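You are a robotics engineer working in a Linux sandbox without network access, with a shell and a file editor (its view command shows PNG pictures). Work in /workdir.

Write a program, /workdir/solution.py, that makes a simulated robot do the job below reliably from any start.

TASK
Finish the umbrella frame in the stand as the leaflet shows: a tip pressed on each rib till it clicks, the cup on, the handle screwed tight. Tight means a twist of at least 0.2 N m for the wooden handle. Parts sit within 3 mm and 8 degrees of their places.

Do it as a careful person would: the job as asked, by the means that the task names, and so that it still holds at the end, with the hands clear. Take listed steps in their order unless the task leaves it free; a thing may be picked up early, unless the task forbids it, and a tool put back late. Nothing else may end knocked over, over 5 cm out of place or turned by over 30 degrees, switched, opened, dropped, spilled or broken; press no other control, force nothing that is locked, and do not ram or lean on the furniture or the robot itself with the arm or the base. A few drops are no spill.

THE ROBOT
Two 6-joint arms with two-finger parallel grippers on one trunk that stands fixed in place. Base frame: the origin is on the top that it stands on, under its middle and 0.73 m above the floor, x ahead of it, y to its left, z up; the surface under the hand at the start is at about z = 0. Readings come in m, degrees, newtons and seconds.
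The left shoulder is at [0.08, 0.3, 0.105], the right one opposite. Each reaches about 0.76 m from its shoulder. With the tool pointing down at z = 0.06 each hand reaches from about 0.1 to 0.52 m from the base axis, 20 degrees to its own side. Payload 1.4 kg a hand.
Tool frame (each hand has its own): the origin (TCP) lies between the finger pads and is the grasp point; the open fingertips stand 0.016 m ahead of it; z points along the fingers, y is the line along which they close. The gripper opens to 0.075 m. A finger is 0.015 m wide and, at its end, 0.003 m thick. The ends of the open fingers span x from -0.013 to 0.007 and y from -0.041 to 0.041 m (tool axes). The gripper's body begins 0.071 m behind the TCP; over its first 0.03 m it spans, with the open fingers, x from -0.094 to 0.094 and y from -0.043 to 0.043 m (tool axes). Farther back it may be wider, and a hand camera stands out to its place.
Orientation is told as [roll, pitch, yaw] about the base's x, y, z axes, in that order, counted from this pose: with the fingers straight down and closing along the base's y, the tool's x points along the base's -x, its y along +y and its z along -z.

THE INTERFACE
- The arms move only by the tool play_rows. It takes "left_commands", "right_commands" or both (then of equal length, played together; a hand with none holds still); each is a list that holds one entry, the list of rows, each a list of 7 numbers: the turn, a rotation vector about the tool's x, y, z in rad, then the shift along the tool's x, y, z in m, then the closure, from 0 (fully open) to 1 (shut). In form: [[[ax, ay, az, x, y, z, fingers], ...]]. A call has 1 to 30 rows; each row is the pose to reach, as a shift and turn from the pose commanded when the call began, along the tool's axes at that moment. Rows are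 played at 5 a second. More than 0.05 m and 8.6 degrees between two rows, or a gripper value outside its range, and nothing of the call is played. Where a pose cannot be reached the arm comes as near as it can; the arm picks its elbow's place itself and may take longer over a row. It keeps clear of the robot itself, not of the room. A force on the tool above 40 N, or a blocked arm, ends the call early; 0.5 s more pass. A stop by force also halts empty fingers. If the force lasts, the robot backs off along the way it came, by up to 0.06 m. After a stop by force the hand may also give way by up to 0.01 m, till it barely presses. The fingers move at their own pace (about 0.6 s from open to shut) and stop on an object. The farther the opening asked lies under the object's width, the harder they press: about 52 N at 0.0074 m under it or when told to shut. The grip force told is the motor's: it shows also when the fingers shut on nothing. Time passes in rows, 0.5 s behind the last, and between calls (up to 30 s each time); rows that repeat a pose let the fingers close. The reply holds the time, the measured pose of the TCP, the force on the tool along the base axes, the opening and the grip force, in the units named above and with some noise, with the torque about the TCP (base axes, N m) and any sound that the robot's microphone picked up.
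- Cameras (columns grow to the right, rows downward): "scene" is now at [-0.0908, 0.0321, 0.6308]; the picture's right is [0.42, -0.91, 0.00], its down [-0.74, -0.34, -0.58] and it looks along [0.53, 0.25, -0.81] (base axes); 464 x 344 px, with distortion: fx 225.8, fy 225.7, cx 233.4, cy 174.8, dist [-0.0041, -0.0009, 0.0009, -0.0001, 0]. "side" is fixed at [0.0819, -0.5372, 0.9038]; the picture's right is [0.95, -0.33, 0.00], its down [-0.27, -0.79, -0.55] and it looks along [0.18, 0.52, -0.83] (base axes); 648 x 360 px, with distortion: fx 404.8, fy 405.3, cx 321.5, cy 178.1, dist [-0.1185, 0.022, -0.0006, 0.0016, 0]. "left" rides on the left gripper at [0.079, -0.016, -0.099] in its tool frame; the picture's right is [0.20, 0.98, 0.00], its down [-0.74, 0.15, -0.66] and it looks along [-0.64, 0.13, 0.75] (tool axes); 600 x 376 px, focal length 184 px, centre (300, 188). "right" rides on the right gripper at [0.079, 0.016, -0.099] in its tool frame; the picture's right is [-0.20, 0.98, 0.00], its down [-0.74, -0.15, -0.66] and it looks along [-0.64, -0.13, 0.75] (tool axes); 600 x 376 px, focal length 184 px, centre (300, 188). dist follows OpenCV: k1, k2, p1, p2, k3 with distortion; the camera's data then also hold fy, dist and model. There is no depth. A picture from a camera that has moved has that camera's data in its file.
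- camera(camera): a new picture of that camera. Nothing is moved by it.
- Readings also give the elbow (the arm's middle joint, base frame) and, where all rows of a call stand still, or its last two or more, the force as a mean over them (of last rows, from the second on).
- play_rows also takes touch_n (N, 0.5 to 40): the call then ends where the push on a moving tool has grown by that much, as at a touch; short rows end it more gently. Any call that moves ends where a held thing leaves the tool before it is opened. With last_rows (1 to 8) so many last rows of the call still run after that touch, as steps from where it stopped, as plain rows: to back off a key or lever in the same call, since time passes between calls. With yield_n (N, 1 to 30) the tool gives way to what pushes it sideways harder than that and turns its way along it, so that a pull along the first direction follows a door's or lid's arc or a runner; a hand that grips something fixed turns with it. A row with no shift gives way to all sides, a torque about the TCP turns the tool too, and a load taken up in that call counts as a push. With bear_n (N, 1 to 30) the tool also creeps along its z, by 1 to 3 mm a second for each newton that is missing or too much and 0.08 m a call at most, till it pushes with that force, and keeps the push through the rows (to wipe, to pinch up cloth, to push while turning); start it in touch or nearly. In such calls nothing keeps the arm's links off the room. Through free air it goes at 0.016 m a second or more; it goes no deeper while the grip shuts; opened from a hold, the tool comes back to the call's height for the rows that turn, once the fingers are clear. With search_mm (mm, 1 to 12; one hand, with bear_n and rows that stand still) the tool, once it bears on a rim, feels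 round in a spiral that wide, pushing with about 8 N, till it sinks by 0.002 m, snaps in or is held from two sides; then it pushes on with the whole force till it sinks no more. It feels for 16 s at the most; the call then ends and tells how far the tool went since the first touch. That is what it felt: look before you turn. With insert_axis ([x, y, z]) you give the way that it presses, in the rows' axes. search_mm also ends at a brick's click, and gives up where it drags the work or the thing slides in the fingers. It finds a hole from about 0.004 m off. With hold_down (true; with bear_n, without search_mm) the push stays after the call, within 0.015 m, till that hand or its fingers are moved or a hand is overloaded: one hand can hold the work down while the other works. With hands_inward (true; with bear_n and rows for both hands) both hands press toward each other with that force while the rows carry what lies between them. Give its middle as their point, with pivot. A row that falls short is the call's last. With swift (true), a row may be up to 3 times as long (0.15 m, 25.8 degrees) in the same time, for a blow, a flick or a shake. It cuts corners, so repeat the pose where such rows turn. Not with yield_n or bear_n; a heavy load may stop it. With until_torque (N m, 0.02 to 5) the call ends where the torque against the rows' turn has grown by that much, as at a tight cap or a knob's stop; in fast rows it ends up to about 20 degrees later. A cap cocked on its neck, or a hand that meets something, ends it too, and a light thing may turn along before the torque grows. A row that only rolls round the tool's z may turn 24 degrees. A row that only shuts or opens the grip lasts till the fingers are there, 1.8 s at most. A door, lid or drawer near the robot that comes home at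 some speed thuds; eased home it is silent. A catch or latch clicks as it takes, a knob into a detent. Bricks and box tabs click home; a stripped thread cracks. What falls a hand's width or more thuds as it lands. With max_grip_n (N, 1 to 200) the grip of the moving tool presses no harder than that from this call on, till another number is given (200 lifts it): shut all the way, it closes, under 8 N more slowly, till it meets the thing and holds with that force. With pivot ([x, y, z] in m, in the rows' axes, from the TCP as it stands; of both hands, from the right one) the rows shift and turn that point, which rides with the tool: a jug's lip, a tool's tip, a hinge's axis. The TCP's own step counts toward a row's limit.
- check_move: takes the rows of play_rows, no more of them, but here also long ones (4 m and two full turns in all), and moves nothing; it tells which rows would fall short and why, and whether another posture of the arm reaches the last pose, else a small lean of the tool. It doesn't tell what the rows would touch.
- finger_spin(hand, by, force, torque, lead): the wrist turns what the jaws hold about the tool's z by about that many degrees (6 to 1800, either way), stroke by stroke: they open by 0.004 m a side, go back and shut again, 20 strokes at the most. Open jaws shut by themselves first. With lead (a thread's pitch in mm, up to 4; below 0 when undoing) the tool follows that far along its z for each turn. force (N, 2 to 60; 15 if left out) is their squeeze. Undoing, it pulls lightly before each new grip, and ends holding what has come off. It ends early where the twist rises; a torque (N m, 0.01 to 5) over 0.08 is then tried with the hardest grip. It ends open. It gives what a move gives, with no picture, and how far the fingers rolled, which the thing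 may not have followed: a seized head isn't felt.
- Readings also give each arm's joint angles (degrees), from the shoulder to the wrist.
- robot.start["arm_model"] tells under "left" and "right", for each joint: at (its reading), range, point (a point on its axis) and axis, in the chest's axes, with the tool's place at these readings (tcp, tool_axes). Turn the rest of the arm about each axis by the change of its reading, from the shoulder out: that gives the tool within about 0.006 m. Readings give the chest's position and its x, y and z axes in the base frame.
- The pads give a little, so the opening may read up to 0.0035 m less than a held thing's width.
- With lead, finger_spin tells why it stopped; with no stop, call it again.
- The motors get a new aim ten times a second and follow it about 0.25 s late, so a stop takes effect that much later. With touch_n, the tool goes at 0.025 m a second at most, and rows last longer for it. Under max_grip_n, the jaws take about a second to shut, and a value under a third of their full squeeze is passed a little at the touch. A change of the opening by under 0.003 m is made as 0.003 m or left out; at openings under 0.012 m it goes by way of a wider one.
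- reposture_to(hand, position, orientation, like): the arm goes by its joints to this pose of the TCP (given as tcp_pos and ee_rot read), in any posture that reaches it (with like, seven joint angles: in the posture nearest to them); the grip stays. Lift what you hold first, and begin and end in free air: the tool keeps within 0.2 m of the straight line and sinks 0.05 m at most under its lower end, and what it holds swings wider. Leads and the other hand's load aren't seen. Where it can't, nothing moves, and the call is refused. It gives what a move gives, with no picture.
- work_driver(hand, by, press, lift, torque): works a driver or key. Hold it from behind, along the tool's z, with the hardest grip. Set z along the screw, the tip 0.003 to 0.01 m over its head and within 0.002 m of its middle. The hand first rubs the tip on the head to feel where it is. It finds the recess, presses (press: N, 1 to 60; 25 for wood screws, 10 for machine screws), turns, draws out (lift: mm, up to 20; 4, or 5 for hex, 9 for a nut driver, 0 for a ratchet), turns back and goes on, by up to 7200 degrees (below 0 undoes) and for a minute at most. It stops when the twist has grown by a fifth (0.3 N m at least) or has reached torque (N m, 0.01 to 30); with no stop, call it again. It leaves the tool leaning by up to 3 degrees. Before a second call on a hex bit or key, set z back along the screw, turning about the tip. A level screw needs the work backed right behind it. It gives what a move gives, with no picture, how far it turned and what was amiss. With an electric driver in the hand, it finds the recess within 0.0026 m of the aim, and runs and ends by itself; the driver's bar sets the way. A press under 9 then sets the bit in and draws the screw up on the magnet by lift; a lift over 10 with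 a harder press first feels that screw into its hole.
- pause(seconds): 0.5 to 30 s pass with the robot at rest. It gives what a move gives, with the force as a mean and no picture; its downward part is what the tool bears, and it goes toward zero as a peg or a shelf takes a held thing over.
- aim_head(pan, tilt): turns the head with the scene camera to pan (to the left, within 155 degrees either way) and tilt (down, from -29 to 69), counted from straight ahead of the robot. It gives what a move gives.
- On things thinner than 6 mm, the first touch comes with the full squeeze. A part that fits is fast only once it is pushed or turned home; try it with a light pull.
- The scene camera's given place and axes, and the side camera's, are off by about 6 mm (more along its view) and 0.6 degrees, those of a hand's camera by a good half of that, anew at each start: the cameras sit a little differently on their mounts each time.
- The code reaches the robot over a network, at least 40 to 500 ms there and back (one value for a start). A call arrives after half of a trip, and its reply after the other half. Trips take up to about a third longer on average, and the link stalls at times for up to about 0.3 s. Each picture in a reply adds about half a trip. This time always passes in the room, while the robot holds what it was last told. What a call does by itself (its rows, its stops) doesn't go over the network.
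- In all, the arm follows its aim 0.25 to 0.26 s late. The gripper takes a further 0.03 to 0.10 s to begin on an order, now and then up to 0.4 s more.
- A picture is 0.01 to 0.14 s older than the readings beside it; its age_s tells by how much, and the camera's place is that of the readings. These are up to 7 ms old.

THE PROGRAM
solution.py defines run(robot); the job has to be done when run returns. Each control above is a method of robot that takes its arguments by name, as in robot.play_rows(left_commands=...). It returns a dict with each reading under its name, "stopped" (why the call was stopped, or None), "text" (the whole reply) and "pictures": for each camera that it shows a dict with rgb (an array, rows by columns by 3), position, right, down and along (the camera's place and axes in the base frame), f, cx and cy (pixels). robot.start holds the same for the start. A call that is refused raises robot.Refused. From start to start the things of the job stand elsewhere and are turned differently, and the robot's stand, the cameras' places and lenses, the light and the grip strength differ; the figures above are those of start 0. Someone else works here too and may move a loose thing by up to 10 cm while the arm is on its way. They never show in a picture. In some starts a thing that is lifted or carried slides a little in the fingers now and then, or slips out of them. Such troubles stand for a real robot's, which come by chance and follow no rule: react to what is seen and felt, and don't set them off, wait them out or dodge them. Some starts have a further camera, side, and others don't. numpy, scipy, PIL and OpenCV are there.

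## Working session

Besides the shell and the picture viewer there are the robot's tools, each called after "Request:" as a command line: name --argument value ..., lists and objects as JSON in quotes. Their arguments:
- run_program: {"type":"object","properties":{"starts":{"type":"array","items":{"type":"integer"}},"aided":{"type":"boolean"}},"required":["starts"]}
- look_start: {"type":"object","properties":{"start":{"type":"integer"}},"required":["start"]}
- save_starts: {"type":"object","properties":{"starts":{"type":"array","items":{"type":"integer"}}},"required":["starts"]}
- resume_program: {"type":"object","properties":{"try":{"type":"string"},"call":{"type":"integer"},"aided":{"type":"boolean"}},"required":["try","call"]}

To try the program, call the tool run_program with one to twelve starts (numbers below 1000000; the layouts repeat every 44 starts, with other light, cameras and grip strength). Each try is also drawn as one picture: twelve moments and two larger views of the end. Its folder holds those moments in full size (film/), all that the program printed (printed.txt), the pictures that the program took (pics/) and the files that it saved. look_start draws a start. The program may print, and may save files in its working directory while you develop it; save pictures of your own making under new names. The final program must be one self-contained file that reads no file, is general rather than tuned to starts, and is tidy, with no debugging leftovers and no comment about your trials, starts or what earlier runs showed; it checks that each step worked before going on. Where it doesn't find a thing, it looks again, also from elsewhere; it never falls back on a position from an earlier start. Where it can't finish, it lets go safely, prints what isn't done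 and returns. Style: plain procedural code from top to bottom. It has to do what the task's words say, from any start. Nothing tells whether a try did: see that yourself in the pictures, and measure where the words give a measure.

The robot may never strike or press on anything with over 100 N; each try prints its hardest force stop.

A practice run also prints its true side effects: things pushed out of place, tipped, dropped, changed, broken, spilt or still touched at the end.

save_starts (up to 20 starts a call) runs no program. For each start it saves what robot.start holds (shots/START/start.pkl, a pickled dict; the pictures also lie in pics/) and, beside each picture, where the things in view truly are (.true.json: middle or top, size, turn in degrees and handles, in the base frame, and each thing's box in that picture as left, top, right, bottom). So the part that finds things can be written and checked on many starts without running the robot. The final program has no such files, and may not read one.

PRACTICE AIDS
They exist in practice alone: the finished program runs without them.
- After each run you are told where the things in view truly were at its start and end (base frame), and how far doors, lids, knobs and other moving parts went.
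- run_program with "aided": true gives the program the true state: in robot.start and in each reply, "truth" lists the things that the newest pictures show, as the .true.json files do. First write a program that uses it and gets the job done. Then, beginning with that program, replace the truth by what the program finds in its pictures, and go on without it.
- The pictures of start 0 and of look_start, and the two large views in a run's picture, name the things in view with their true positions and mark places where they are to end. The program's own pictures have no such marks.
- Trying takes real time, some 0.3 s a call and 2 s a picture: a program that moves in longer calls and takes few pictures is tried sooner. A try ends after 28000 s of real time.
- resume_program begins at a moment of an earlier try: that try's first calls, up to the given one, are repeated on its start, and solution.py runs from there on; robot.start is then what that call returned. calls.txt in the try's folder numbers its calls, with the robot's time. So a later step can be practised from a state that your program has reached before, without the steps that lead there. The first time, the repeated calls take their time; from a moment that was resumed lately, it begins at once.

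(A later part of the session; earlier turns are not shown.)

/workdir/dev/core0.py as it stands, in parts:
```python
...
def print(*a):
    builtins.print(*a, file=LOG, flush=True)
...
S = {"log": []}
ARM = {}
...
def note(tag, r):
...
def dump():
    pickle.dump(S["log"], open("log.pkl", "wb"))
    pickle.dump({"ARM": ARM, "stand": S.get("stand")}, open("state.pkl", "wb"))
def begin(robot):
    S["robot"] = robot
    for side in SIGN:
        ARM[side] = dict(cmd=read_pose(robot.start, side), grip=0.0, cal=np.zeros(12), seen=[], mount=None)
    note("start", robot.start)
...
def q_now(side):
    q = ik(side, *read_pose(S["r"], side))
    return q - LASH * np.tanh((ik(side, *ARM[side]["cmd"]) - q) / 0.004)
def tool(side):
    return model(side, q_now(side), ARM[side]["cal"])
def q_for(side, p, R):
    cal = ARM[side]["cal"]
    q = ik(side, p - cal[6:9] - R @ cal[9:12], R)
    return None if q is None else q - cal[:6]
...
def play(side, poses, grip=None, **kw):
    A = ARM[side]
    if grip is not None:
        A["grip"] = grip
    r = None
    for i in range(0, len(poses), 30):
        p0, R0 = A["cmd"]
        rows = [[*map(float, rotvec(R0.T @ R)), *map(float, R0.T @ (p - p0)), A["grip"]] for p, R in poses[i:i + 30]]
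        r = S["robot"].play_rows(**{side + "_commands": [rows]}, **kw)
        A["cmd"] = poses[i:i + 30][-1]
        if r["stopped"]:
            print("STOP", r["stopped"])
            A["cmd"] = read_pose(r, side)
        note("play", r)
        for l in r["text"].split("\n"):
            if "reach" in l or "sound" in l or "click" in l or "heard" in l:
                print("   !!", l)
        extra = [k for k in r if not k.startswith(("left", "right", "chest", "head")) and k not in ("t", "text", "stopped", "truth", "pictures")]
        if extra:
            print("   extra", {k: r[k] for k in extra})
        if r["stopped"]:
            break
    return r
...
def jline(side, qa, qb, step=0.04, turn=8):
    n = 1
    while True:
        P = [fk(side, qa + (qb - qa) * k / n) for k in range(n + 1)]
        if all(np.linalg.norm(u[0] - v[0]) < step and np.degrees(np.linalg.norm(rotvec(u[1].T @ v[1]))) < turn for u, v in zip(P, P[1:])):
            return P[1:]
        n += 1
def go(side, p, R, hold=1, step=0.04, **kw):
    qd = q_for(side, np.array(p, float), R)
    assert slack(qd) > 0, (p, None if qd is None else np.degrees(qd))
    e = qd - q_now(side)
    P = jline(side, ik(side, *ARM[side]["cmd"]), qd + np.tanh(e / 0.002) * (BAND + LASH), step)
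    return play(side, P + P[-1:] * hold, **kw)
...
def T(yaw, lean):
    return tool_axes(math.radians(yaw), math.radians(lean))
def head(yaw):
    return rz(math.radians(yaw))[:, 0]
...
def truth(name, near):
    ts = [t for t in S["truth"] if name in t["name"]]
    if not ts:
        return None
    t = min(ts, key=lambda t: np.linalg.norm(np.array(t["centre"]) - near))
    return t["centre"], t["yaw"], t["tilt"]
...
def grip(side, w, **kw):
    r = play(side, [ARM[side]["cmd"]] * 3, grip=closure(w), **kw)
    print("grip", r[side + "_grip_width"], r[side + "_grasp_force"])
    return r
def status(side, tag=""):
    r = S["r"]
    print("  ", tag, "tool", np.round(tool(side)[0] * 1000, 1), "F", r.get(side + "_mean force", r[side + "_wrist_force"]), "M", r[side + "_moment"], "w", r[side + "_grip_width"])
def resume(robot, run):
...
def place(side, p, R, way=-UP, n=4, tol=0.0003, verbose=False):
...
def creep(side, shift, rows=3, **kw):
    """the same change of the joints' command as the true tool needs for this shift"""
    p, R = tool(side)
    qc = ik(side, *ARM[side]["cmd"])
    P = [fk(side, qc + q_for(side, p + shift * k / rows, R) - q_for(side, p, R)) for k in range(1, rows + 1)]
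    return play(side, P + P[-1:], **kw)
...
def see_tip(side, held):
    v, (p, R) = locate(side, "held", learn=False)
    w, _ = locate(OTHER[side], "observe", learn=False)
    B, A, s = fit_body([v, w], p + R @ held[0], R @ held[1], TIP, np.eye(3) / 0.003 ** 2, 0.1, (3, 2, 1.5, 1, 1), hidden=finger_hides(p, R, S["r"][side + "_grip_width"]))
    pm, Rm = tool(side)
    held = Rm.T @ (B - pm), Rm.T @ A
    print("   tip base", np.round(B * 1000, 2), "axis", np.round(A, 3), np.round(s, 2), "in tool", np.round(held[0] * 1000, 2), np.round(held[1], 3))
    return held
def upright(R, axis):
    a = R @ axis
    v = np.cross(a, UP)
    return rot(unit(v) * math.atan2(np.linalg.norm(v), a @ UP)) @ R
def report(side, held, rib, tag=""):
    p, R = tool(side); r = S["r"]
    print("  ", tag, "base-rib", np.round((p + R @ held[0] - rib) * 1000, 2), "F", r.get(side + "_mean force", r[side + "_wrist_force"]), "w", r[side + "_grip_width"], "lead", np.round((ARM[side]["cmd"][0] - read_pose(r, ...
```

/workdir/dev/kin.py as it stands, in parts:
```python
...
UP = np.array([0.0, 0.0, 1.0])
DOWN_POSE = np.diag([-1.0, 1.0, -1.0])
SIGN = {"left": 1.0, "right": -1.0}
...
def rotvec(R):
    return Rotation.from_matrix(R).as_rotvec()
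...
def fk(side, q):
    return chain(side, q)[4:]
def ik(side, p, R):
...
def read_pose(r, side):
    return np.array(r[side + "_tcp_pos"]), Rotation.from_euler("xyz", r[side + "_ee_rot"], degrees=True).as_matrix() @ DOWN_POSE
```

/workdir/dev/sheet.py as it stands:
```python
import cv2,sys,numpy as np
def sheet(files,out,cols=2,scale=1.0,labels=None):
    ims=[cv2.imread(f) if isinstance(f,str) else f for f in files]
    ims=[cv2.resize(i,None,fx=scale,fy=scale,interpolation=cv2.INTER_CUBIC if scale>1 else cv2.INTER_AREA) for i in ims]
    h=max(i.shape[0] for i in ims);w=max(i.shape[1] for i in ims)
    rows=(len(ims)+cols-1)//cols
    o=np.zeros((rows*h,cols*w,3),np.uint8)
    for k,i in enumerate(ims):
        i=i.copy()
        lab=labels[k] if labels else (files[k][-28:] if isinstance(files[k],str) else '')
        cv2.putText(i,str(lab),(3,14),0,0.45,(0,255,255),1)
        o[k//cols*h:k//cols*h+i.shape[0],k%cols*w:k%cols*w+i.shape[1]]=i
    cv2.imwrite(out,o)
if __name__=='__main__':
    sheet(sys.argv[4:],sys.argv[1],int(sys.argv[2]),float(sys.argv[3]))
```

```bash
cd /workdir; cat runs/010_start0/log.txt
```

```text
   !! right hand out of reach, approached as far as the arm can: row 2 (row 2: the arm would meet the other arm; short by 0.035 m and 3.0 degrees)
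   !! right hand out of reach, approached as far as the arm can: row 1 (row 1: the arm would meet the other arm; short by 0.035 m and 4.0 degrees)
   1 tool [171.2 -42.4 102.9] F [1.55, 2.25, 0.73] M [-0.07, 0.03, 0.05] w 0.0
   2 tool [169.9 -44.2  96.6] F [1.07, 2.16, 1.38] M [-0.06, 0.07, 0.04] w 0.0
   3 tool [168.3 -45.2  90. ] F [1.55, 1.83, 0.93] M [-0.08, 0.04, 0.06] w 0.0
   4 tool [166.4 -46.3  83.3] F [1.36, 1.81, 1.12] M [-0.03, 0.05, 0.01] w 0.0
   5 tool [164.1 -48.7  76.4] F [1.42, 1.99, 1.04] M [-0.01, 0.04, 0.06] w 0.0
   6 tool [162.2 -49.3  70.7] F [1.05, 2.06, 1.12] M [-0.08, 0.02, 0.05] w 0.0
   7 tool [160.9 -50.7  64.6] F [1.11, 1.76, 1.42] M [-0.06, 0.03, 0.05] w 0.0
   8 tool [159.8 -51.9  58.5] F [1.06, 1.27, 0.92] M [-0.06, 0.07, 0.06] w 0.0
   9 tool [158.6 -52.8  52.3] F [0.9, 1.06, 1.45] M [-0.07, 0.07, 0.08] w 0.0
   10 tool [156.6 -53.4  47.2] F [0.99, 0.16, 1.27] M [-0.07, 0.04, 0.04] w 0.0
   9 tool [156.5 -53.5  47.3] F [0.24, -0.57, -0.86] M [0.0, 0.03, 0.05] w 0.0
   8 tool [157.1 -53.5  50.2] F [-0.05, -1.0, -1.9] M [0.07, 0.0, 0.01] w 0.0
   7 tool [158.4 -51.4  56.7] F [-0.4, -0.12, -2.06] M [0.06, -0.01, 0.01] w 0.0
   6 tool [160.2 -49.8  62.7] F [-0.3, -0.35, -2.18] M [0.06, 0.01, -0.03] w 0.0
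   5 tool [161.9 -48.6  68.5] F [-0.03, -0.06, -2.09] M [0.07, -0.01, -0.01] w 0.0
   4 tool [163.  -47.1  75. ] F [-0.66, -0.37, -1.88] M [0.07, 0.0, -0.05] w 0.0
   3 tool [164.6 -45.1  82.2] F [-1.0, 0.11, -1.87] M [0.05, 0.0, -0.05] w 0.0
   2 tool [167.  -44.   89.4] F [-0.84, -0.29, -1.76] M [0.07, 0.01, -0.01] w 0.0
   1 tool [169.3 -42.5  96. ] F [-0.34, -0.33, -2.03] M [0.07, 0.01, -0.07] w 0.0
   0 tool [171.4 -41.5 103.3] F [-1.07, -1.0, -2.03] M [0.06, -0.02, -0.02] w 0.0
   !! right hand out of reach, approached as far as the arm can: row 1 (row 1: the arm would meet the other arm; short by 0.008 m and 8.0 degrees)
   1 tool [168.  -44.4  99.5] F [0.73, 2.36, 1.6] M [-0.09, -0.03, 0.02] w 0.0
   2 tool [167.2 -46.1  93. ] F [1.16, 1.95, 1.5] M [-0.1, -0.04, 0.0] w 0.0
   3 tool [164.2 -46.5  86.7] F [0.95, 2.29, 1.05] M [-0.1, -0.01, 0.02] w 0.0
   4 tool [162.9 -47.9  79.8] F [0.58, 1.81, 1.18] M [-0.12, -0.03, 0.02] w 0.0
   5 tool [161.3 -49.1  73.5] F [0.72, 1.98, 1.33] M [-0.08, -0.01, 0.07] w 0.0
   6 tool [157.9 -50.3  66.7] F [1.39, 2.06, 0.92] M [-0.09, -0.02, 0.04] w 0.0
   7 tool [156.3 -51.4  60.2] F [0.86, 1.48, 1.16] M [-0.07, -0.01, 0.03] w 0.0
   8 tool [154.7 -52.3  55. ] F [0.98, 1.35, 1.54] M [-0.08, 0.0, 0.04] w 0.0
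   9 tool [152.6 -53.9  48.2] F [1.14, 1.55, 1.12] M [-0.09, 0.02, 0.02] w 0.0
   10 tool [150.3 -54.7  42.1] F [1.09, 0.67, 1.18] M [-0.09, 0.01, 0.03] w 0.0
   9 tool [150.4 -54.8  42.3] F [0.44, -0.06, -1.22] M [0.01, -0.03, 0.04] w 0.0
   8 tool [151.3 -55.8  44.3] F [0.02, -0.08, -2.13] M [0.03, -0.02, 0.02] w 0.0
   7 tool [152.2 -53.4  51.3] F [-0.75, 0.33, -2.49] M [0.03, 0.01, -0.04] w 0.0
   6 tool [153.8 -51.6  58. ] F [-0.6, -0.02, -1.82] M [0.07, -0.04, -0.03] w 0.0
   5 tool [155.9 -49.2  65.4] F [-0.46, -0.01, -1.87] M [0.06, 0.0, -0.08] w 0.0
   4 tool [157.6 -48.6  70.9] F [-1.18, -0.04, -2.39] M [0.07, -0.03, -0.02] w 0.0
   3 tool [160.5 -46.3  78.9] F [-0.66, -0.36, -2.13] M [0.06, -0.06, -0.03] w 0.0
   2 tool [161.9 -45.2  85.1] F [-0.95, -0.07, -2.13] M [0.07, -0.05, -0.08] w 0.0
   1 tool [164.2 -44.2  91.9] F [-0.7, -0.22, -2.07] M [0.08, -0.06, -0.04] w 0.0
   0 tool [165.4 -42.4  99.8] F [-1.0, -0.81, -2.45] M [0.01, -0.03, -0.05] w 0.0
   !! right hand out of reach, approached as far as the arm can: row 1 (row 1: the arm would meet the other arm; short by 0.004 m and 8.0 degrees)
   !! right hand out of reach, approached as far as the arm can: row 1 (row 1: the arm would meet the other arm; short by 0.019 m and 0.0 degrees)
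   1 tool [193.4 -20.1 199.5] F [-2.98, 1.24, 1.81] M [0.0, -0.37, 0.07] w 0.0
   !! right hand out of reach, approached as far as the arm can: row 1 (row 1: the arm would meet the other arm; short by 0.007 m and 0.0 degrees)
   2 tool [193.5 -20.  199.5] F [-3.1, 1.1, 1.8] M [0.06, -0.32, 0.06] w 0.0
   !! right hand out of reach, approached as far as the arm can: row 1 (row 1: the arm would meet the other arm; short by 0.007 m and 0.0 degrees)
   3 tool [193.7 -20.  199.4] F [-2.9, 0.9, 1.6] M [0.07, -0.28, 0.15] w 0.0
   !! right hand out of reach, approached as far as the arm can: row 1 (row 1: the arm would meet the other arm; short by 0.007 m and 0.0 degrees)
   4 tool [193.8 -20.  199.3] F [-2.4, 2.1, 1.7] M [0.03, -0.18, 0.12] w 0.0
   !! right hand out of reach, approached as far as the arm can: row 1 (row 1: the arm would meet the other arm; short by 0.007 m and 0.0 degrees)
   5 tool [193.8 -20.  199.3] F [-2.3, 1.1, 2.3] M [0.0, -0.16, 0.1] w 0.0
   !! right hand out of reach, approached as far as the arm can: row 1 (row 1: the arm would meet the other arm; short by 0.007 m and 0.0 degrees)
   6 tool [193.9 -20.  199.2] F [-2.5, 1.1, 1.3] M [0.01, -0.15, 0.08] w 0.0
   !! right hand out of reach, approached as far as the arm can: row 1 (row 1: the arm would meet the other arm; short by 0.007 m and 0.0 degrees)
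   7 tool [194.1 -20.1 199.2] F [-1.3, 1.6, 1.2] M [0.01, -0.2, 0.12] w 0.0
   !! right hand out of reach, approached as far as the arm can: row 1 (row 1: the arm would meet the other arm; short by 0.007 m and 0.0 degrees)
   8 tool [194.1 -20.1 199.2] F [-2.4, 1.6, 1.2] M [-0.01, -0.16, 0.09] w 0.0
   !! right hand out of reach, approached as far as the arm can: row 1 (row 1: the arm would meet the other arm; short by 0.007 m and 0.0 degrees)
   9 tool [194.2 -20.1 199.1] F [-2.5, 1.8, 1.3] M [0.01, -0.17, 0.11] w 0.0
   !! right hand out of reach, approached as far as the arm can: row 1 (row 1: the arm would meet the other arm; short by 0.007 m and 0.0 degrees)
   10 tool [194.2 -20.1 199.1] F [-2.1, 1.3, 0.8] M [0.03, -0.18, 0.11] w 0.0
   9 tool [194.  -20.1 199.2] F [-1.11, 0.49, -1.33] M [-0.01, -0.15, 0.1] w 0.0
   8 tool [193.1 -20.2 200.4] F [0.77, -0.27, -2.75] M [-0.03, -0.02, 0.08] w 0.0
   7 tool [191.1 -21.5 209.4] F [0.98, -0.26, -2.54] M [0.04, 0.03, 0.05] w 0.0
   6 tool [187.2 -22.2 215.6] F [1.16, -0.83, -2.1] M [0.04, 0.01, 0.07] w 0.0
   5 tool [183.3 -24.3 221.1] F [0.71, -0.27, -2.13] M [0.03, 0.01, 0.05] w 0.0
   4 tool [179.6 -25.8 227. ] F [0.82, -0.07, -1.76] M [0.04, 0.04, 0.07] w 0.0
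   3 tool [175.2 -28.6 232. ] F [0.69, -0.26, -2.23] M [0.06, 0.02, 0.06] w 0.0
   2 tool [171.5 -30.8 237.8] F [0.93, -0.47, -2.15] M [0.04, 0.01, 0.08] w 0.0
   1 tool [166.9 -33.2 243.5] F [0.91, -0.66, -2.49] M [0.04, 0.04, 0.07] w 0.0
   0 tool [163.6 -35.  249.5] F [1.44, -0.83, -2.18] M [0.04, 0.0, 0.06] w 0.0
   !! right hand out of reach, approached as far as the arm can: row 2 (row 2: joint 4 at its end (1 is at the shoulder); short by 0.013 m and 1.0 degrees)
```

```bash
cd /workdir/dev; python - <<'E'
s=open('core0.py').read()
s=s.replace('''        if r["stopped"]:
            print("STOP", r["stopped"])
''','''        if "out of reach" in r["text"]:
            r["stopped"] = r["stopped"] or "short"
        if r["stopped"]:
            print("STOP", r["stopped"])
''')
s+='''
def sync(side, p, R):
    q = np.degrees(ik(side, p, R))
    r = S["robot"].reposture_to(hand=side, position=[*map(float, p)], orientation=[*map(float, Rotation.from_matrix(R @ DOWN_POSE.T).as_euler("xyz", degrees=True))], like=[*map(float, np.insert(q, 2, 0))])
    ARM[side]["cmd"] = (p, R)
    return note("play", r)
'''
open('core0.py','w').write(s)
E
cat > e5.py <<'E'
def lead(side):
    return np.round(np.degrees(ik(side, *ARM[side]["cmd"]) - ik(side, *read_pose(S["r"], side))), 2)
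def run(robot):
  try:
    begin(robot)
    go("right", [0.3, -0.4, 0.2], T(0, 35), grip=1.0); print(lead("right"))
    r = sync("right", np.array([0.3, -0.41, 0.19]), T(0, 35)); print(r["text"]); print(lead("right"))
    r = sync("right", np.array([0.3, -0.41, 0.19]), T(0, 35)); print(r["t"], lead("right"))
    go("right", [0.3, -0.4, 0.15], T(0, 35)); print(lead("right"))
    r = robot.check_move(right_commands=[[[0, 0, 0, 0, 0.3, 0, 1], [0, 0, 0, 0, 0.7, 0, 1], [0, 0, 0, 0, 0, 0, 1]]]); print(r)
    r = robot.check_move(right_commands=[[[0, 0, 0, 0, 0.03, 0, 1]]]); print(r)
    for p, R in (([0.37, -0.43, 0.035], T(-24, 50)), ([0.25, -0.5, 0.035], T(-100, 50)), ([0.3, -0.42, 0.03], T(-24, 0))):
        p = np.array(p)
        go("right", p + UP * 0.1, R)
        go("right", p, R, step=0.02)
        for k in list(range(1, 13)) + list(range(11, -1, -1)):
            r = play("right", [(p - UP * (0.01 + 0.007 * k), R)] * 3)
            status("right", k); print("            ", lead("right"))
            if r["stopped"]: break
        go("right", p + UP * 0.1, R)
  finally:
    dump()
E
cat kin.py vis.py body.py core0.py e5.py > ../solution.py
```

```text
(no output)
```

Request:
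run_program --starts '[0]' --aided true

```text
start 0: the program ran to its end; ended at 54 s after 38 calls; force stops 3, the hardest at 49 N; side effects: none; picture: runs/011_start0/film.png
truly, at the start (base frame, m): silver tip cup middle [0.191, -0.096, 0.008], turned 77.0 degrees; red rib tip middle [0.421, 0.145, 0.005], turned -114.0 degrees; red rib tip middle [0.174, 0.17, 0.005], turned -145.0 degrees; red rib tip middle [0.262, 0.25, 0.026], turned -90.0 degrees; red rib tip middle [0.312, 0.25, 0.026], turned -90.0 degrees; red rib tip middle [0.312, 0.19, 0.026], turned -90.0 degrees; red rib tip middle [0.538, 0.03, 0.005], turned -8.0 degrees; red rib tip middle [0.443, 0.071, 0.005], turned -36.0 degrees; wooden handle middle [0.405, 0.025, 0.015], turned 144.0 degrees; tipping leaflet middle [0.517, -0.251, 0.133], turned -85.0 degrees; tip board middle [0.287, 0.22, 0.01], turned -90.0 degrees; handle board middle [0.279, -0.149, 0.012], turned -94.0 degrees; frame stand middle [0.287, 0.02, 0.105], turned -90.0 degrees
truly, at the end (base frame, m): silver tip cup middle [0.191, -0.096, 0.008], turned 77.0 degrees; red rib tip middle [0.421, 0.145, 0.005], turned -114.0 degrees; red rib tip middle [0.174, 0.17, 0.005], turned -145.0 degrees; red rib tip middle [0.262, 0.25, 0.026], turned -90.0 degrees; red rib tip middle [0.312, 0.25, 0.026], turned -90.0 degrees; red rib tip middle [0.312, 0.19, 0.026], turned -90.0 degrees; red rib tip middle [0.538, 0.03, 0.005], turned -8.0 degrees; red rib tip middle [0.443, 0.071, 0.005], turned -36.0 degrees; wooden handle middle [0.405, 0.025, 0.015], turned 144.0 degrees; tip board middle [0.287, 0.22, 0.01], turned -90.0 degrees; tipping leaflet middle [0.517, -0.251, 0.133], turned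 -85.0 degrees; handle board middle [0.279, -0.149, 0.012], turned -94.0 degrees; frame stand middle [0.287, 0.02, 0.105], turned -90.0 degrees
```

```bash
cd /workdir; cat runs/011_start0/log.txt | cut -c1-400
```

```text
[-0.24 -0.13  1.   -1.4  -1.36 -1.04]
t: 2.7
left_tcp_pos: [0.3971, 0.2934, 0.1126]
left_ee_rot: [-0.7, 0.7, 0.2]
left_wrist_force: [-0.7, -0.5, -0.1]
left_moment: [0.0, -0.02, 0.03]
left_grip_width: 0.075
left_grasp_force: 0.0
left_joint angles: [0.7, 25.1, 0.0, 76.8, 78.8, 89.3, 0.9]
left_elbow: [0.1921, 0.2979, 0.344]
right_tcp_pos: [0.2969, -0.4091, 0.1949]
right_ee_rot: [-0.3, -34.6, -0.7]
right_wrist_force: [0.7, 0.3, 1.5]
right_moment: [0.0, 0.09, -0.07]
right_grip_width: 0.0
right_grasp_force: 34.6
right_joint angles: [-31.0, -20.5, 0.0, 108.7, 60.9, 73.7, -25.6]
right_elbow: [-0.0021, -0.2631, 0.352]
chest position: [0.0002, 0.0001, 0.105]
chest axes: [[1.0, 0.0, 0.0], [0.0, 1.0, 0.0], [0.0, 0.0, 1.0]]
head pan, tilt: [24.9, 54.3]
[-0.3   0.33  1.04 -1.35 -0.96 -0.83]
3.6 [-0.21  0.25  1.05 -1.25 -0.81 -0.52]
[ 0.32 -0.57  0.91 -1.41  0.76  0.94]
{'stopped': None, 'text': 'right hand would fall short: row 2, 3 (row 2: joint 4 at its end (1 is at the shoulder); short by 0.161 m and 0.0 degrees; another posture of the arm reaches the last pose)', 'right hand would fall short': 'row 2, 3 (row 2: joint 4 at its end (1 is at the shoulder); short by 0.161 m and 0.0 degrees; another posture of the arm reaches the last pose)', 'truth': [{'name': '
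{'stopped': None, 'text': 'every row is in reach', 'every row is in reach': '', 'truth': [{'name': 'silver tip cup', 'centre': [0.191, -0.096, 0.008], 'size': [0.038, 0.038, 0.016], 'yaw': 77.0, 'tilt': 0, 'foot_top_z': [0.0, 0.016]}, {'name': 'red rib tip', 'centre': [0.421, 0.145, 0.005], 'size': [0.012, 0.012, 0.027], 'yaw': -114.0, 'tilt': 85, 'foot_top_z': [-0.002, 0.012]}, {'name': 'red rib 
   1 tool [ 371.4 -431.3   23.8] F [0.36, 0.25, 1.89] M [0.01, 0.03, 0.03] w 0.0
             [ 0.08  0.75  0.69 -1.14  0.05  0.06]
   2 tool [ 371.7 -431.6   16.2] F [0.4, -0.03, 2.05] M [0.04, 0.1, -0.01] w 0.0
             [ 0.09  0.62  0.56 -0.78  0.06  0.07]
   3 tool [ 372.5 -431.3    9.9] F [0.31, 0.0, 1.97] M [0.02, 0.09, 0.01] w 0.0
             [ 0.05  0.7   0.65 -0.85  0.1   0.11]
   4 tool [ 374.2 -431.6    8.1] F [-2.51, 0.55, 9.61] M [0.85, 1.5, 0.19] w 0.0
             [-0.02  1.64  0.97 -1.5  -0.04  0.01]
   5 tool [ 374.5 -431.1    7.7] F [-8.74, 1.81, 23.6] M [1.51, 2.58, 0.35] w 0.0
             [-0.06  3.26  1.75 -4.01  0.01  0.05]
   6 tool [ 373.4 -431.     4.2] F [-13.76, 3.35, 33.63] M [1.97, 3.35, 0.32] w 0.0
             [ 0.01  4.49  2.28 -6.27  0.12 -0.05]
STOP stopped in row 2 (right hand): the force on the tool passed its limit at 49 N (the readings are from after the stop); the commanded pose is now the measured one
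   extra {'stops so far': '1, the hardest at 49 N', 'stopped in row 2 (right hand)': 'the force on the tool passed its limit at 49 N (the readings are from after the stop); the commanded pose is now the measured one'}
   7 tool [ 375.5 -429.8    8.1] F [-1.5, 1.0, 3.8] M [0.37, 0.61, -0.01] w 0.0101
             [0. 0. 0. 0. 0. 0.]
   extra {'stops so far': '1, the hardest at 49 N'}
   extra {'stops so far': '1, the hardest at 49 N'}
   extra {'stops so far': '1, the hardest at 49 N'}
   extra {'stops so far': '1, the hardest at 49 N'}
   1 tool [ 249.3 -500.3   20.1] F [0.33, -0.09, 1.29] M [0.05, 0.05, -0.02] w 0.0
             [-0.07 -0.43  0.99 -1.66 -0.45 -0.28]
   extra {'stops so far': '1, the hardest at 49 N'}
   2 tool [ 248.7 -500.    13.6] F [-0.29, 0.51, 2.71] M [0.07, 0.0, 0.0] w 0.0
             [-0.1  -0.35  1.1  -2.12 -0.54 -0.31]
   extra {'stops so far': '1, the hardest at 49 N'}
   3 tool [ 248.7 -500.3   13.7] F [-1.51, 4.97, 9.14] M [0.09, 0.02, -0.07] w 0.0002
             [-0.26  0.65  1.83 -3.91 -1.1  -0.34]
   extra {'stops so far': '1, the hardest at 49 N'}
   4 tool [ 249.  -500.2   13.3] F [-1.85, 9.49, 16.11] M [0.1, 0.01, -0.1] w 0.0002
             [-0.96  1.49  2.41 -5.5  -2.36 -0.46]
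   extra {'stops so far': '1, the hardest at 49 N'}
   5 tool [ 250.1 -501.4   12.2] F [-2.33, 14.73, 22.16] M [0.09, 0.03, -0.07] w 0.0004
             [-1.36  2.48  2.55 -5.82 -3.34  0.17]
   extra {'stops so far': '1, the hardest at 49 N'}
   6 tool [ 249.8 -501.9   10. ] F [-5.21, 13.57, 29.66] M [1.69, -0.5, 0.01] w 0.0006
             [-1.41  3.38  2.99 -7.19 -3.68  0.16]
STOP stopped in row 3 (right hand): the force on the tool passed its limit at 44 N (the readings are from after the stop); the commanded pose is now the measured one
   extra {'stops so far': '2, the hardest at 49 N', 'stopped in row 3 (right hand)': 'the force on the tool passed its limit at 44 N (the readings are from after the stop); the commanded pose is now the measured one'}
   7 tool [ 249.9 -503.1   12.8] F [-5.95, 17.0, 36.78] M [0.59, -0.12, -0.12] w 0.0002
             [0. 0. 0. 0. 0. 0.]
   extra {'stops so far': '2, the hardest at 49 N'}
   extra {'stops so far': '2, the hardest at 49 N'}
   extra {'stops so far': '2, the hardest at 49 N'}
   extra {'stops so far': '2, the hardest at 49 N'}
   1 tool [ 301.3 -422.9   17.2] F [0.14, -0.22, 1.4] M [-0.03, 0.06, -0.02] w 0.0
             [ 0.25 -0.02  1.05 -0.93  0.    0.15]
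   extra {'stops so far': '2, the hardest at 49 N'}
   2 tool [ 301.6 -422.8   16. ] F [0.96, -0.54, 6.73] M [0.01, 0.08, -0.04] w 0.0
             [ 0.22  0.61  1.65 -2.06  0.01  0.12]
   extra {'stops so far': '2, the hardest at 49 N'}
   3 tool [ 301.6 -422.8   15.7] F [2.08, -1.39, 13.56] M [0.01, 0.06, -0.03] w 0.0
             [ 0.22  1.3   2.46 -3.56  0.01  0.12]
   extra {'stops so far': '2, the hardest at 49 N'}
   4 tool [ 301.9 -422.4   15.1] F [1.97, -0.95, 18.61] M [0.04, 0.1, 0.05] w 0.0
             [ 0.14  2.07  3.13 -4.9   0.01  0.14]
   extra {'stops so far': '2, the hardest at 49 N'}
   5 tool [ 301.9 -422.2   14.8] F [1.08, -0.7, 23.41] M [0.05, 0.15, -0.02] w 0.0
             [ 0.13  2.97  3.73 -6.29  0.02  0.13]
   extra {'stops so far': '2, the hardest at 49 N'}
   6 tool [ 300.2 -421.6   14. ] F [0.69, -0.64, 27.18] M [0.06, 0.11, 0.01] w 0.0
             [ 0.16  3.99  4.   -7.69  0.01  0.06]
   extra {'stops so far': '2, the hardest at 49 N'}
   7 tool [ 299.4 -421.    11.8] F [-0.02, -0.9, 30.82] M [0.04, 0.13, -0.05] w 0.0
             [ 0.13  4.6   4.43 -9.03  0.    0.13]
   extra {'stops so far': '2, the hardest at 49 N'}
   8 tool [ 299.3 -420.9   10.7] F [0.27, -0.56, 35.3] M [0.07, 0.11, -0.02] w 0.0
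             [  0.12   5.34   5.   -10.44  -0.     0.12]
STOP stopped in row 3 (right hand): the force on the tool passed its limit at 41 N (the readings are from after the stop); the commanded pose is now the measured one
   extra {'stops so far': '3, the hardest at 49 N', 'stopped in row 3 (right hand)': 'the force on the tool passed its limit at 41 N (the readings are from after the stop); the commanded pose is now the measured one'}
   9 tool [ 301.5 -422.1   15.6] F [0.13, -0.11, 39.57] M [-0.01, 0.01, 0.03] w 0.0
             [0. 0. 0. 0. 0. 0.]
   extra {'stops so far': '3, the hardest at 49 N'}
```

```bash
cd /workdir/dev; cat > t8.py <<'E'
exec(open('/workdir/dev/common.py').read())
def jac(side,q):
    p,R=fk(side,q);J=np.zeros((6,6))
    for i in range(6):
        d=np.zeros(6);d[i]=1e-6;p2,R2=fk(side,q+d);J[:3,i]=(p2-p)/1e-6;J[3:,i]=rotvec(R2@R.T)/1e-6
    return J
np.set_printoptions(precision=2)
for run in sys.argv[2:]:
    L=pickle.load(open(f'/workdir/runs/{run}/log.pkl','rb'))
    for e in L:
        if e['tag']!='play' or e['stopped']:continue
        side=sys.argv[1]
        q=ik(side,*read_pose(e,side));qc=ik(side,*e['cmd'][side])
        W=np.r_[e.get(side+'_mean force',e[side+'_wrist_force']),e[side+'_moment']]
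        t=-jac(side,q).T@W
        print(np.degrees(qc-q),t,(t/(qc-q)).round(0))
E
python t8.py right 011_start0
```

```text
[-0.24 -0.13  1.   -1.4  -1.36 -1.04] [ 0.22  0.28  0.46  0.11 -0.11 -0.06] [ -52. -123.   27.   -5.    5.    3.]
[-0.3   0.33  1.04 -1.35 -0.96 -0.83] [-0.08  0.24  0.49  0.16  0.06 -0.07] [15. 42. 27. -7. -3.  5.]
[-0.21  0.25  1.05 -1.25 -0.81 -0.52] [-0.25  0.24  0.33  0.    0.14 -0.1 ] [ 66.  55.  18.  -0. -10.  11.]
[ 0.32 -0.57  0.91 -1.41  0.76  0.94] [ 0.21  0.1   0.67  0.47 -0.09  0.08] [ 38. -10.  42. -19.  -7.   5.]
[ 0.34  0.6   0.83 -1.47  0.91  1.21] [ 0.33  0.76  1.09  0.43 -0.15  0.11] [ 56.  74.  75. -17. -10.   5.]
[-0.03  0.58  0.76 -1.28  0.64  0.9 ] [ 0.03  0.47  0.37  0.07 -0.02  0.08] [-60.  46.  28.  -3.  -1.   5.]
[ 0.08  0.75  0.69 -1.14  0.05  0.06] [-0.15  0.59  0.72  0.31  0.08  0.01] [-116.   45.   60.  -16.   86.    5.]
[ 0.09  0.62  0.56 -0.78  0.06  0.07] [-0.03  0.58  0.74  0.29  0.01 -0.01] [-21.  53.  76. -21.   8.  -8.]
[ 0.05  0.7   0.65 -0.85  0.1   0.11] [-0.05  0.56  0.69  0.27  0.01  0.01] [-63.  46.  61. -18.   8.   8.]
[-0.02  1.64  0.97 -1.5  -0.04  0.01] [-0.03  1.12  0.65 -0.65  0.19  0.01] [ 100.   39.   38.   25. -298.   49.]
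[-0.06  3.26  1.75 -4.01  0.01  0.05] [ 0.23  3.74  1.89 -0.84  0.2   0.04] [-223.   66.   62.   12.  953.   49.]
[ 0.01  4.49  2.28 -6.27  0.12 -0.05] [ 0.43  5.47  2.34 -1.17  0.16 -0.03] [3725.   70.   59.   11.   80.   41.]
[ 0.04 -1.   -0.98  1.5  -0.12 -0.22] [ 0.55 -0.36 -0.7  -0.32 -0.25  0.06] [756.  21.  41. -12. 119. -16.]
[-0.81 -0.63 -0.72  0.13  0.49  0.13] [ 0.01 -0.5  -0.98 -0.38  0.32  0.06] [  -1.   46.   78. -168.   37.   28.]
[-0.52 -0.55  0.95 -1.59 -1.37 -1.51] [-0.4   0.35  0.51  0.17  0.05 -0.06] [ 44. -37.  31.  -6.  -2.   2.]
[-0.07 -0.43  0.99 -1.66 -0.45 -0.28] [-0.03  0.27  0.38  0.06 -0.08  0.02] [ 25. -36.  22.  -2.  11.  -4.]
[-0.1  -0.35  1.1  -2.12 -0.54 -0.31] [-0.04  0.57  0.48 -0.01 -0.16  0.03] [ 21. -94.  25.   0.  17.  -6.]
[-0.26  0.65  1.83 -3.91 -1.1  -0.34] [-0.56  1.78  0.99 -0.38 -0.37  0.1 ] [122. 157.  31.   6.  19. -17.]
[-0.96  1.49  2.41 -5.5  -2.36 -0.46] [-1.31  3.22  1.92 -0.53 -0.59  0.14] [ 78. 124.  46.   6.  14. -17.]
[-1.36  2.48  2.55 -5.82 -3.34  0.17] [-2.25  4.41  2.47 -0.75 -0.71  0.23] [ 95. 102.  55.   7.  12.  78.]
[-1.41  3.38  2.99 -7.19 -3.68  0.16] [-1.52  5.76  3.28 -1.03 -0.23  0.24] [62. 98. 63.  8.  4. 86.]
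[-0.35 -1.   -1.1   1.64 -0.95  0.56] [-0.18 -0.45 -0.7  -0.19  0.25 -0.02] [ 29.  26.  36.  -7. -15.  -2.]
[ 0.41  0.49 -1.54  1.22 -0.97 -1.14] [ 0.3  -0.33 -0.95 -0.52 -0.2  -0.  ] [ 42. -39.  35. -25.  12.   0.]
[ 0.53  0.44  0.49 -0.67 -0.69 -0.74] [ 0.13  0.21  0.23 -0.01 -0.1  -0.04] [15. 27. 27.  1.  9.  3.]
[ 0.25 -0.02  1.05 -0.93  0.    0.15] [ 0.06  0.33  0.3  -0.05 -0.08 -0.01] [   13.  -859.    16.     3. -1097.    -5.]
[ 0.22  0.61  1.65 -2.06  0.01  0.12] [ 0.05  1.71  1.56 -0.1  -0.05 -0.04] [  14.  162.   54.    3. -339.  -16.]
[ 0.22  1.3   2.46 -3.56  0.01  0.12] [ 0.11  3.57  3.32 -0.05 -0.09 -0.01] [  29.  157.   77.    1. -669.   -5.]
[ 0.14  2.07  3.13 -4.9   0.01  0.14] [-0.06  4.76  4.11 -0.38 -0.04  0.05] [ -25.  132.   75.    4. -174.   22.]
[ 0.13  2.97  3.73 -6.29  0.02  0.13] [ 0.06  5.83  4.65 -0.84 -0.09 -0.01] [  25.  113.   72.    8. -307.   -5.]
[ 0.16  3.99  4.   -7.69  0.01  0.06] [ 0.06  6.73  5.23 -1.07 -0.09  0.02] [  22.   97.   75.    8. -415.   22.]
[ 0.13  4.6   4.43 -9.03  0.    0.13] [ 0.27  7.55  5.65 -1.4  -0.21 -0.01] [117.  94.  73.   9. -inf  -6.]
[  0.12   5.34   5.   -10.44  -0.     0.12] [ 0.12  8.67  6.48 -1.58 -0.11 -0.  ] [  58.   93.   74.    9. 1596.   -1.]
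[ 0.26 -1.46 -1.51  1.31 -0.46  0.55] [ 0.12 -0.32 -0.35  0.03 -0.06  0.01] [26. 13. 13.  1.  8.  1.]/workdir/dev/t8.py:16: RuntimeWarning: divide by zero encountered in divide
  print(np.degrees(qc-q),t,(t/(qc-q)).round(0))
```

```bash
cd /workdir/dev; python - <<'E'
s=open('core0.py').read()
s=s.replace('''        if extra:
''','''        extra = [k for k in extra if k != "stops so far"]
        if extra:
''')
s+='''
STIFF = np.array([80.0, 80, 80, 10, 10, 10])
def jac(side, q, point=np.zeros(3)):
    p, R = fk(side, q)
    J = np.zeros((6, 6))
    for i, d in enumerate(np.eye(6) * 1e-6):
        p2, R2 = fk(side, q + d)
        J[:, i] = np.r_[p2 + R2 @ point - p - R @ point, rotvec(R2 @ R.T)] / 1e-6
    return J
def lead_for(side, q, force, point):
    return jac(side, q + ARM[side]["cal"][:6], point)[:3].T @ force / STIFF
def qplay(side, q, hold=1, turn=4, step=0.015, **kw):
    P = jline(side, ik(side, *ARM[side]["cmd"]), q, step, turn)
    return play(side, P + P[-1:] * hold, **kw)
'''
open('core0.py','w').write(s)
E
grep -n "" ../runs/008_start0/calls.txt | sed -n 70,82p
cat > e4.py <<'E'
def run(robot):
  try:
    resume(robot, "008_start0")
    L = pickle.load(open("/workdir/runs/008_start0/log.pkl", "rb"))
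    for side in SIGN: ARM[side]["cmd"] = L[14]["cmd"][side]
    c = S["stand"]; az = S["az"]["left"]; R = T(az, 30)
    rib = c + 0.06 * head(135) + UP * 0.185
    held = (np.array([0.01306, -0.0009, 0.01428]), np.array([-0.501, 0.058, -0.864]))
    p, R = tool("right")
    go("right", p - 0.05 * head(az + 90), R)
    report("left", held, rib)
    p, R = tool("left")
    q0 = q_for("left", p - UP * 0.007, R)
    for F in (0, 2, 4, 6, 8, 10, 12, 15, 18, 21, 24, 27, 30):
        r = qplay("left", q0 + lead_for("left", q0, -UP * F, held[0]))
        report("left", held, rib, F); print("      ", np.round(np.degrees(q_now("left") - q0), 2), truth("rib tip", rib))
        if F in (0, 4, 8, 15, 24):
            see_tip("left", held)
        if r["stopped"]: break
    see_tip("left", held); print(truth("rib tip", rib))
    qplay("left", q0); report("left", held, rib, "eased")
    grip("left", 0.025); see_tip("left", held); print(truth("rib tip", rib))
  finally:
    dump()
E
cat kin.py vis.py body.py core0.py e4.py > ../solution.py
```

```text
70:70 83.2 s camera
71:71 83.5 s camera
72:72 85.0 s play_rows
73:73 86.2 s play_rows
74:74 87.5 s play_rows
75:75 87.7 s camera
76:76 88.0 s camera
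77:77 89.5 s play_rows
78:78 90.7 s play_rows
79:79 90.9 s camera
80:80 91.2 s camera
81:81 92.6 s play_rows
82:82 93.9 s play_rows
```

Request:
resume_program --try "008_start0" --call 76 --aided true

```text
start 0: the program ran to its end; ended at 112 s after 30 calls; force stops 0; side effects: none; picture: runs/012_start0/film.png
truly, at the start (base frame, m): silver tip cup middle [0.191, -0.096, 0.008], turned 77.0 degrees; red rib tip middle [0.421, 0.145, 0.005], turned -114.0 degrees; red rib tip middle [0.174, 0.17, 0.005], turned -145.0 degrees; red rib tip middle [0.262, 0.25, 0.026], turned -90.0 degrees; red rib tip middle [0.312, 0.25, 0.026], turned -90.0 degrees; red rib tip middle [0.312, 0.19, 0.026], turned -90.0 degrees; red rib tip middle [0.538, 0.03, 0.005], turned -8.0 degrees; red rib tip middle [0.443, 0.071, 0.005], turned -36.0 degrees; wooden handle middle [0.405, 0.025, 0.015], turned 144.0 degrees; tipping leaflet middle [0.517, -0.251, 0.133], turned -85.0 degrees; tip board middle [0.287, 0.22, 0.01], turned -90.0 degrees; handle board middle [0.279, -0.149, 0.012], turned -94.0 degrees; frame stand middle [0.287, 0.02, 0.105], turned -90.0 degrees
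truly, at the end (base frame, m): silver tip cup middle [0.191, -0.096, 0.008], turned 77.0 degrees; red rib tip middle [0.421, 0.145, 0.005], turned -114.0 degrees; red rib tip middle [0.174, 0.17, 0.005], turned -145.0 degrees; red rib tip middle [0.261, 0.25, 0.026], turned -90.0 degrees; red rib tip middle [0.244, 0.062, 0.186], turned -141.0 degrees; red rib tip middle [0.311, 0.249, 0.026], turned -90.0 degrees; red rib tip middle [0.311, 0.189, 0.026], turned -90.0 degrees; red rib tip middle [0.538, 0.03, 0.005], turned -8.0 degrees; red rib tip middle [0.443, 0.071, 0.005], turned -36.0 degrees; wooden handle middle [0.405, 0.025, 0.015], turned 144.0 degrees; frame stand middle [0.287, 0.02, 0.105], turned -90.0 degrees; tip board middle [0.286, 0.219, 0.01], turned -90.0 degrees; handle board middle [0.279, -0.149, 0.012], turned -94.0 degrees; tipping leaflet middle [0.517, -0.251, 0.133], turned -85.0 degrees
```

```bash
cd /workdir; cat runs/012_start0/log.txt | cut -c1-300
```

```text
    base-rib [-0.54  0.1  -0.43] F [1.5, -2.6, 2.7] w 0.0086 lead [-0.3  0.8  1.3] []
   0 base-rib [-0.74 -0.74 -2.13] F [1.0, -1.2, 5.1] w 0.0086 lead [ 0.   0.5 -5.3] []
       [ 0.16  0.18 -1.31  0.91  0.1   0.09] ([0.244, 0.062, 0.195], -141.0, 3)
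3 locate left held 0.39 [ 0.3  0.5 -0.5] [ 0.1  0.1 -0. ]
4 locate right observe 0.28 [-2.1 -1.7 -0.9] [-0.1  0.4  0. ]
   tip base [244.79  61.91 182.87] axis [-0.044  0.     0.999] [0.36 0.45] in tool [12.72 -0.03 14.56] [-0.484  0.053 -0.874]
   2 base-rib [-1.16 -1.22 -2.15] F [0.5, -1.4, 5.5] w 0.0086 lead [ -2.4   4.  -10.8] []
       [ 0.23  0.16 -1.29  0.86  0.03  0.13] ([0.244, 0.062, 0.195], -141.0, 3)
   4 base-rib [-0.5  -0.24 -4.95] F [1.2, -0.4, 6.1] w 0.0086 lead [ -5.3   6.6 -13.8] []
       [-0.04  0.05 -0.58  0.39 -0.1   0.07] ([0.244, 0.062, 0.193], -141.0, 3)
7 locate left held 0.37 [ 0.1 -0.  -0.5] [ 0.3 -0.  -0.1]
8 locate right observe 0.27 [-2.6 -1.7 -1. ] [-0.2  0.4 -0. ]
   tip base [244.76  62.   180.2 ] axis [-0.044  0.     0.999] [0.33 0.46] in tool [12.51 -0.48 14.48] [-0.483  0.051 -0.875]
   6 base-rib [-1.53 -1.19 -5.42] F [0.8, -1.7, 7.4] w 0.0086 lead [ -7.7  10.6 -19. ] []
       [ 0.28  0.15 -0.59  0.39 -0.01  0.05] ([0.244, 0.062, 0.192], -141.0, 3)
   8 base-rib [-1.54 -0.87 -6.6 ] F [0.7, -1.4, 10.1] w 0.0086 lead [-10.6  13.9 -23.3] []
       [ 0.19  0.14 -0.33  0.25 -0.09  0.09] ([0.244, 0.062, 0.191], -141.0, 3)
11 locate left held 0.38 [ 1.1  0.7 -0. ] [ 0.2 -0.1  0.1]
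12 locate right observe 0.27 [-2.4 -2.  -1.1] [-0.2  0.4  0. ]
   tip base [244.77  61.86 178.92] axis [-0.042  0.005  1.   ] [0.35 0.44] in tool [12.13  0.68 14.38] [-0.478  0.056 -0.877]
   10 base-rib [-1.63 -0.69 -7.  ] F [0.9, -1.4, 10.5] w 0.0086 lead [-13.5  17.4 -28.2] []
       [ 0.12  0.06 -0.18  0.16 -0.21  0.04] ([0.244, 0.062, 0.191], -141.0, 3)
   12 base-rib [-1.73 -0.42 -7.35] F [0.9, -0.9, 11.0] w 0.0086 lead [-16.4  21.  -33. ] []
       [ 0.04  0.18 -0.26  0.32 -0.34  0.  ] ([0.244, 0.062, 0.191], -141.0, 3)
   15 base-rib [-2.86  0.04 -8.96] F [0.2, -0.5, 12.0] w 0.0086 lead [-20.3  26.1 -38.6] []
       [ 0.16  0.28 -0.09  0.46 -0.33  0.08] ([0.244, 0.062, 0.19], -141.0, 3)
16 locate left held 0.37 [ 2.3 -0.1  1. ] [-0.1 -0.4  0.2]
17 locate right observe 0.26 [-2.  -1.8 -1.2] [-0.2  0.3 -0.1]
   tip base [244.69  61.85 177.59] axis [-0.038  0.004  1.   ] [0.34 0.47] in tool [10.33  1.16 14.24] [-0.471  0.055 -0.881]
   !! heard: snap
   extra {'heard': 'snap'}
   18 base-rib [ -2.9    1.11 -14.24] F [0.0, 0.3, 13.9] w 0.0086 lead [-25.2  31.4 -40. ] ['heard: snap']
       [ 0.06  0.82  0.4   0.43 -0.33  0.06] ([0.244, 0.062, 0.185], -141.0, 4)
   21 base-rib [ -3.36   1.11 -14.61] F [1.1, -2.8, 16.9] w 0.0086 lead [-29.8  37.4 -45.9] []
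       [ 0.08  0.84  0.43  0.47 -0.43  0.07] ([0.244, 0.062, 0.185], -141.0, 4)
   24 base-rib [ -4.7    1.71 -17.  ] F [0.2, -1.6, 19.9] w 0.0086 lead [-33.9  43.  -49.4] []
       [ 0.2   0.95  0.76  0.53 -0.47  0.06] ([0.244, 0.062, 0.185], -141.0, 4)
21 locate left held 0.37 [ 4.1 -1.4  4.5] [-0.6 -1.   0.4]
22 locate right observe 0.27 [-1.9 -2.  -0.9] [-0.2  0.4 -0. ]
   tip base [244.76  62.26 173.16] axis [-0.017 -0.027  1.   ] [0.3  0.44] in tool [ 6.76  2.17 12.07] [-0.48   0.053 -0.876]
   27 base-rib [ -4.07   2.22 -18.98] F [0.1, -2.2, 21.3] w 0.0086 lead [-39.4  49.2 -52.7] []
       [ 0.01  1.33  0.75  0.64 -0.56 -0.02] ([0.244, 0.062, 0.185], -141.0, 3)
   30 base-rib [ -4.55   2.01 -20.06] F [1.2, -2.6, 24.1] w 0.0086 lead [-44.2  55.7 -56.6] []
       [ 0.04  1.35  0.96  0.5  -0.71 -0.09] ([0.244, 0.062, 0.185], -141.0, 3)
25 locate left held 0.34 [ 3.8 -1.5  7.6] [-1.  -1.4  0.4]
26 locate right observe 0.28 [-2.  -1.9 -0.9] [-0.2  0.3 -0. ]
   tip base [244.71  62.32 173.18] axis [-0.011 -0.034  1.   ] [0.27 0.56] in tool [5.3  2.11 9.28] [-0.479  0.052 -0.877]
([0.244, 0.062, 0.185], -141.0, 3)
   eased base-rib [ -0.17   0.13 -12.53] F [0.0, 0.2, -0.7] w 0.0086 lead [-0.5  0.3  4.7] []
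grip 0.0248 0.0
29 locate left held 0.34 [-0.6 -0.5  0. ] [ 0.1  0.1 -0.2]
30 locate right observe 0.26 [-1.5 -1.7 -1. ] [-0.2  0.4 -0.1]
   tip base [244.69  62.06 173.38] axis [-0.011 -0.009  1.   ] [0.53 0.5 ] in tool [12.16 -1.53 13.8 ] [-0.491  0.075 -0.868]
([0.244, 0.062, 0.186], -141.0, 1)
```

```bash
cd /workdir/dev; cat > e4.py <<'E'
def run(robot):
  try:
    resume(robot, "006_start0")
    c = S["stand"]; az = S["az"]["left"]; R = T(az, 30)
    rib = c + 0.06 * head(135) + UP * 0.185
    p, Rr = tool("right")
    go("right", p - 0.03 * head(az + 90), Rr)
    held = (np.array([0.012, -0.001, 0.014]), R.T @ UP)
    held = see_tip("left", held)
    R = upright(R, held[1])
    for d in (0.0015 * head(az), 0.0025 * head(az), 0.002 * head(az + 90), -0.002 * head(az), 0.003 * head(az - 90)):
        print("=== offset", d * 1000)
        place("left", rib + d + UP * 0.006 - R @ held[0], R, n=4, tol=0.0006)
        held = see_tip("left", held)
        creep("left", -UP * 0.005, 3)
        report("left", held, rib, "before")
        p, R1 = tool("left")
        q0 = q_for("left", p - UP * 0.006, R1)
        for F in (2, 4, 6, 8):
            r = qplay("left", q0 + lead_for("left", q0, -UP * F, held[0]))
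            report("left", held, rib, F); print("      ", truth("rib tip", rib))
        see_tip("left", held)
        qplay("left", q0)
        go("left", p + UP * 0.012, R1, step=0.005)
        held = see_tip("left", held)
        R = upright(R, held[1])
  finally:
    dump()
E
cat kin.py vis.py body.py core0.py e4.py > ../solution.py
```

```text
(no output)
```

Request:
resume_program --try "006_start0" --call 62 --aided true

```text
start 0: the program ran to its end; ended at 158 s after 84 calls; force stops 0; side effects: tip3 is still touched; picture: runs/013_start0/film.png
truly, at the start (base frame, m): silver tip cup middle [0.191, -0.096, 0.008], turned 77.0 degrees; red rib tip middle [0.421, 0.145, 0.005], turned -114.0 degrees; red rib tip middle [0.174, 0.17, 0.005], turned -145.0 degrees; red rib tip middle [0.262, 0.25, 0.026], turned -90.0 degrees; red rib tip middle [0.312, 0.25, 0.026], turned -90.0 degrees; red rib tip middle [0.312, 0.19, 0.026], turned -90.0 degrees; red rib tip middle [0.538, 0.03, 0.005], turned -8.0 degrees; red rib tip middle [0.443, 0.071, 0.005], turned -36.0 degrees; wooden handle middle [0.405, 0.025, 0.015], turned 144.0 degrees; tipping leaflet middle [0.517, -0.251, 0.133], turned -85.0 degrees; tip board middle [0.287, 0.22, 0.01], turned -90.0 degrees; handle board middle [0.279, -0.149, 0.012], turned -94.0 degrees; frame stand middle [0.287, 0.02, 0.105], turned -90.0 degrees
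truly, at the end (base frame, m): silver tip cup middle [0.191, -0.096, 0.008], turned 77.0 degrees; red rib tip middle [0.421, 0.145, 0.005], turned -114.0 degrees; red rib tip middle [0.174, 0.17, 0.005], turned -145.0 degrees; red rib tip middle [0.261, 0.25, 0.026], turned -90.0 degrees; red rib tip middle [0.24, 0.061, 0.209], turned -141.0 degrees; red rib tip middle [0.311, 0.249, 0.026], turned -90.0 degrees; red rib tip middle [0.311, 0.189, 0.026], turned -90.0 degrees; red rib tip middle [0.538, 0.03, 0.005], turned -8.0 degrees; red rib tip middle [0.443, 0.071, 0.005], turned -36.0 degrees; wooden handle middle [0.405, 0.025, 0.015], turned 144.0 degrees; frame stand middle [0.287, 0.02, 0.105], turned -90.0 degrees; handle board middle [0.279, -0.149, 0.012], turned -94.0 degrees; tip board middle [0.286, 0.219, 0.01], turned -90.0 degrees; tipping leaflet middle [0.517, -0.251, 0.133], turned -85.0 degrees
```

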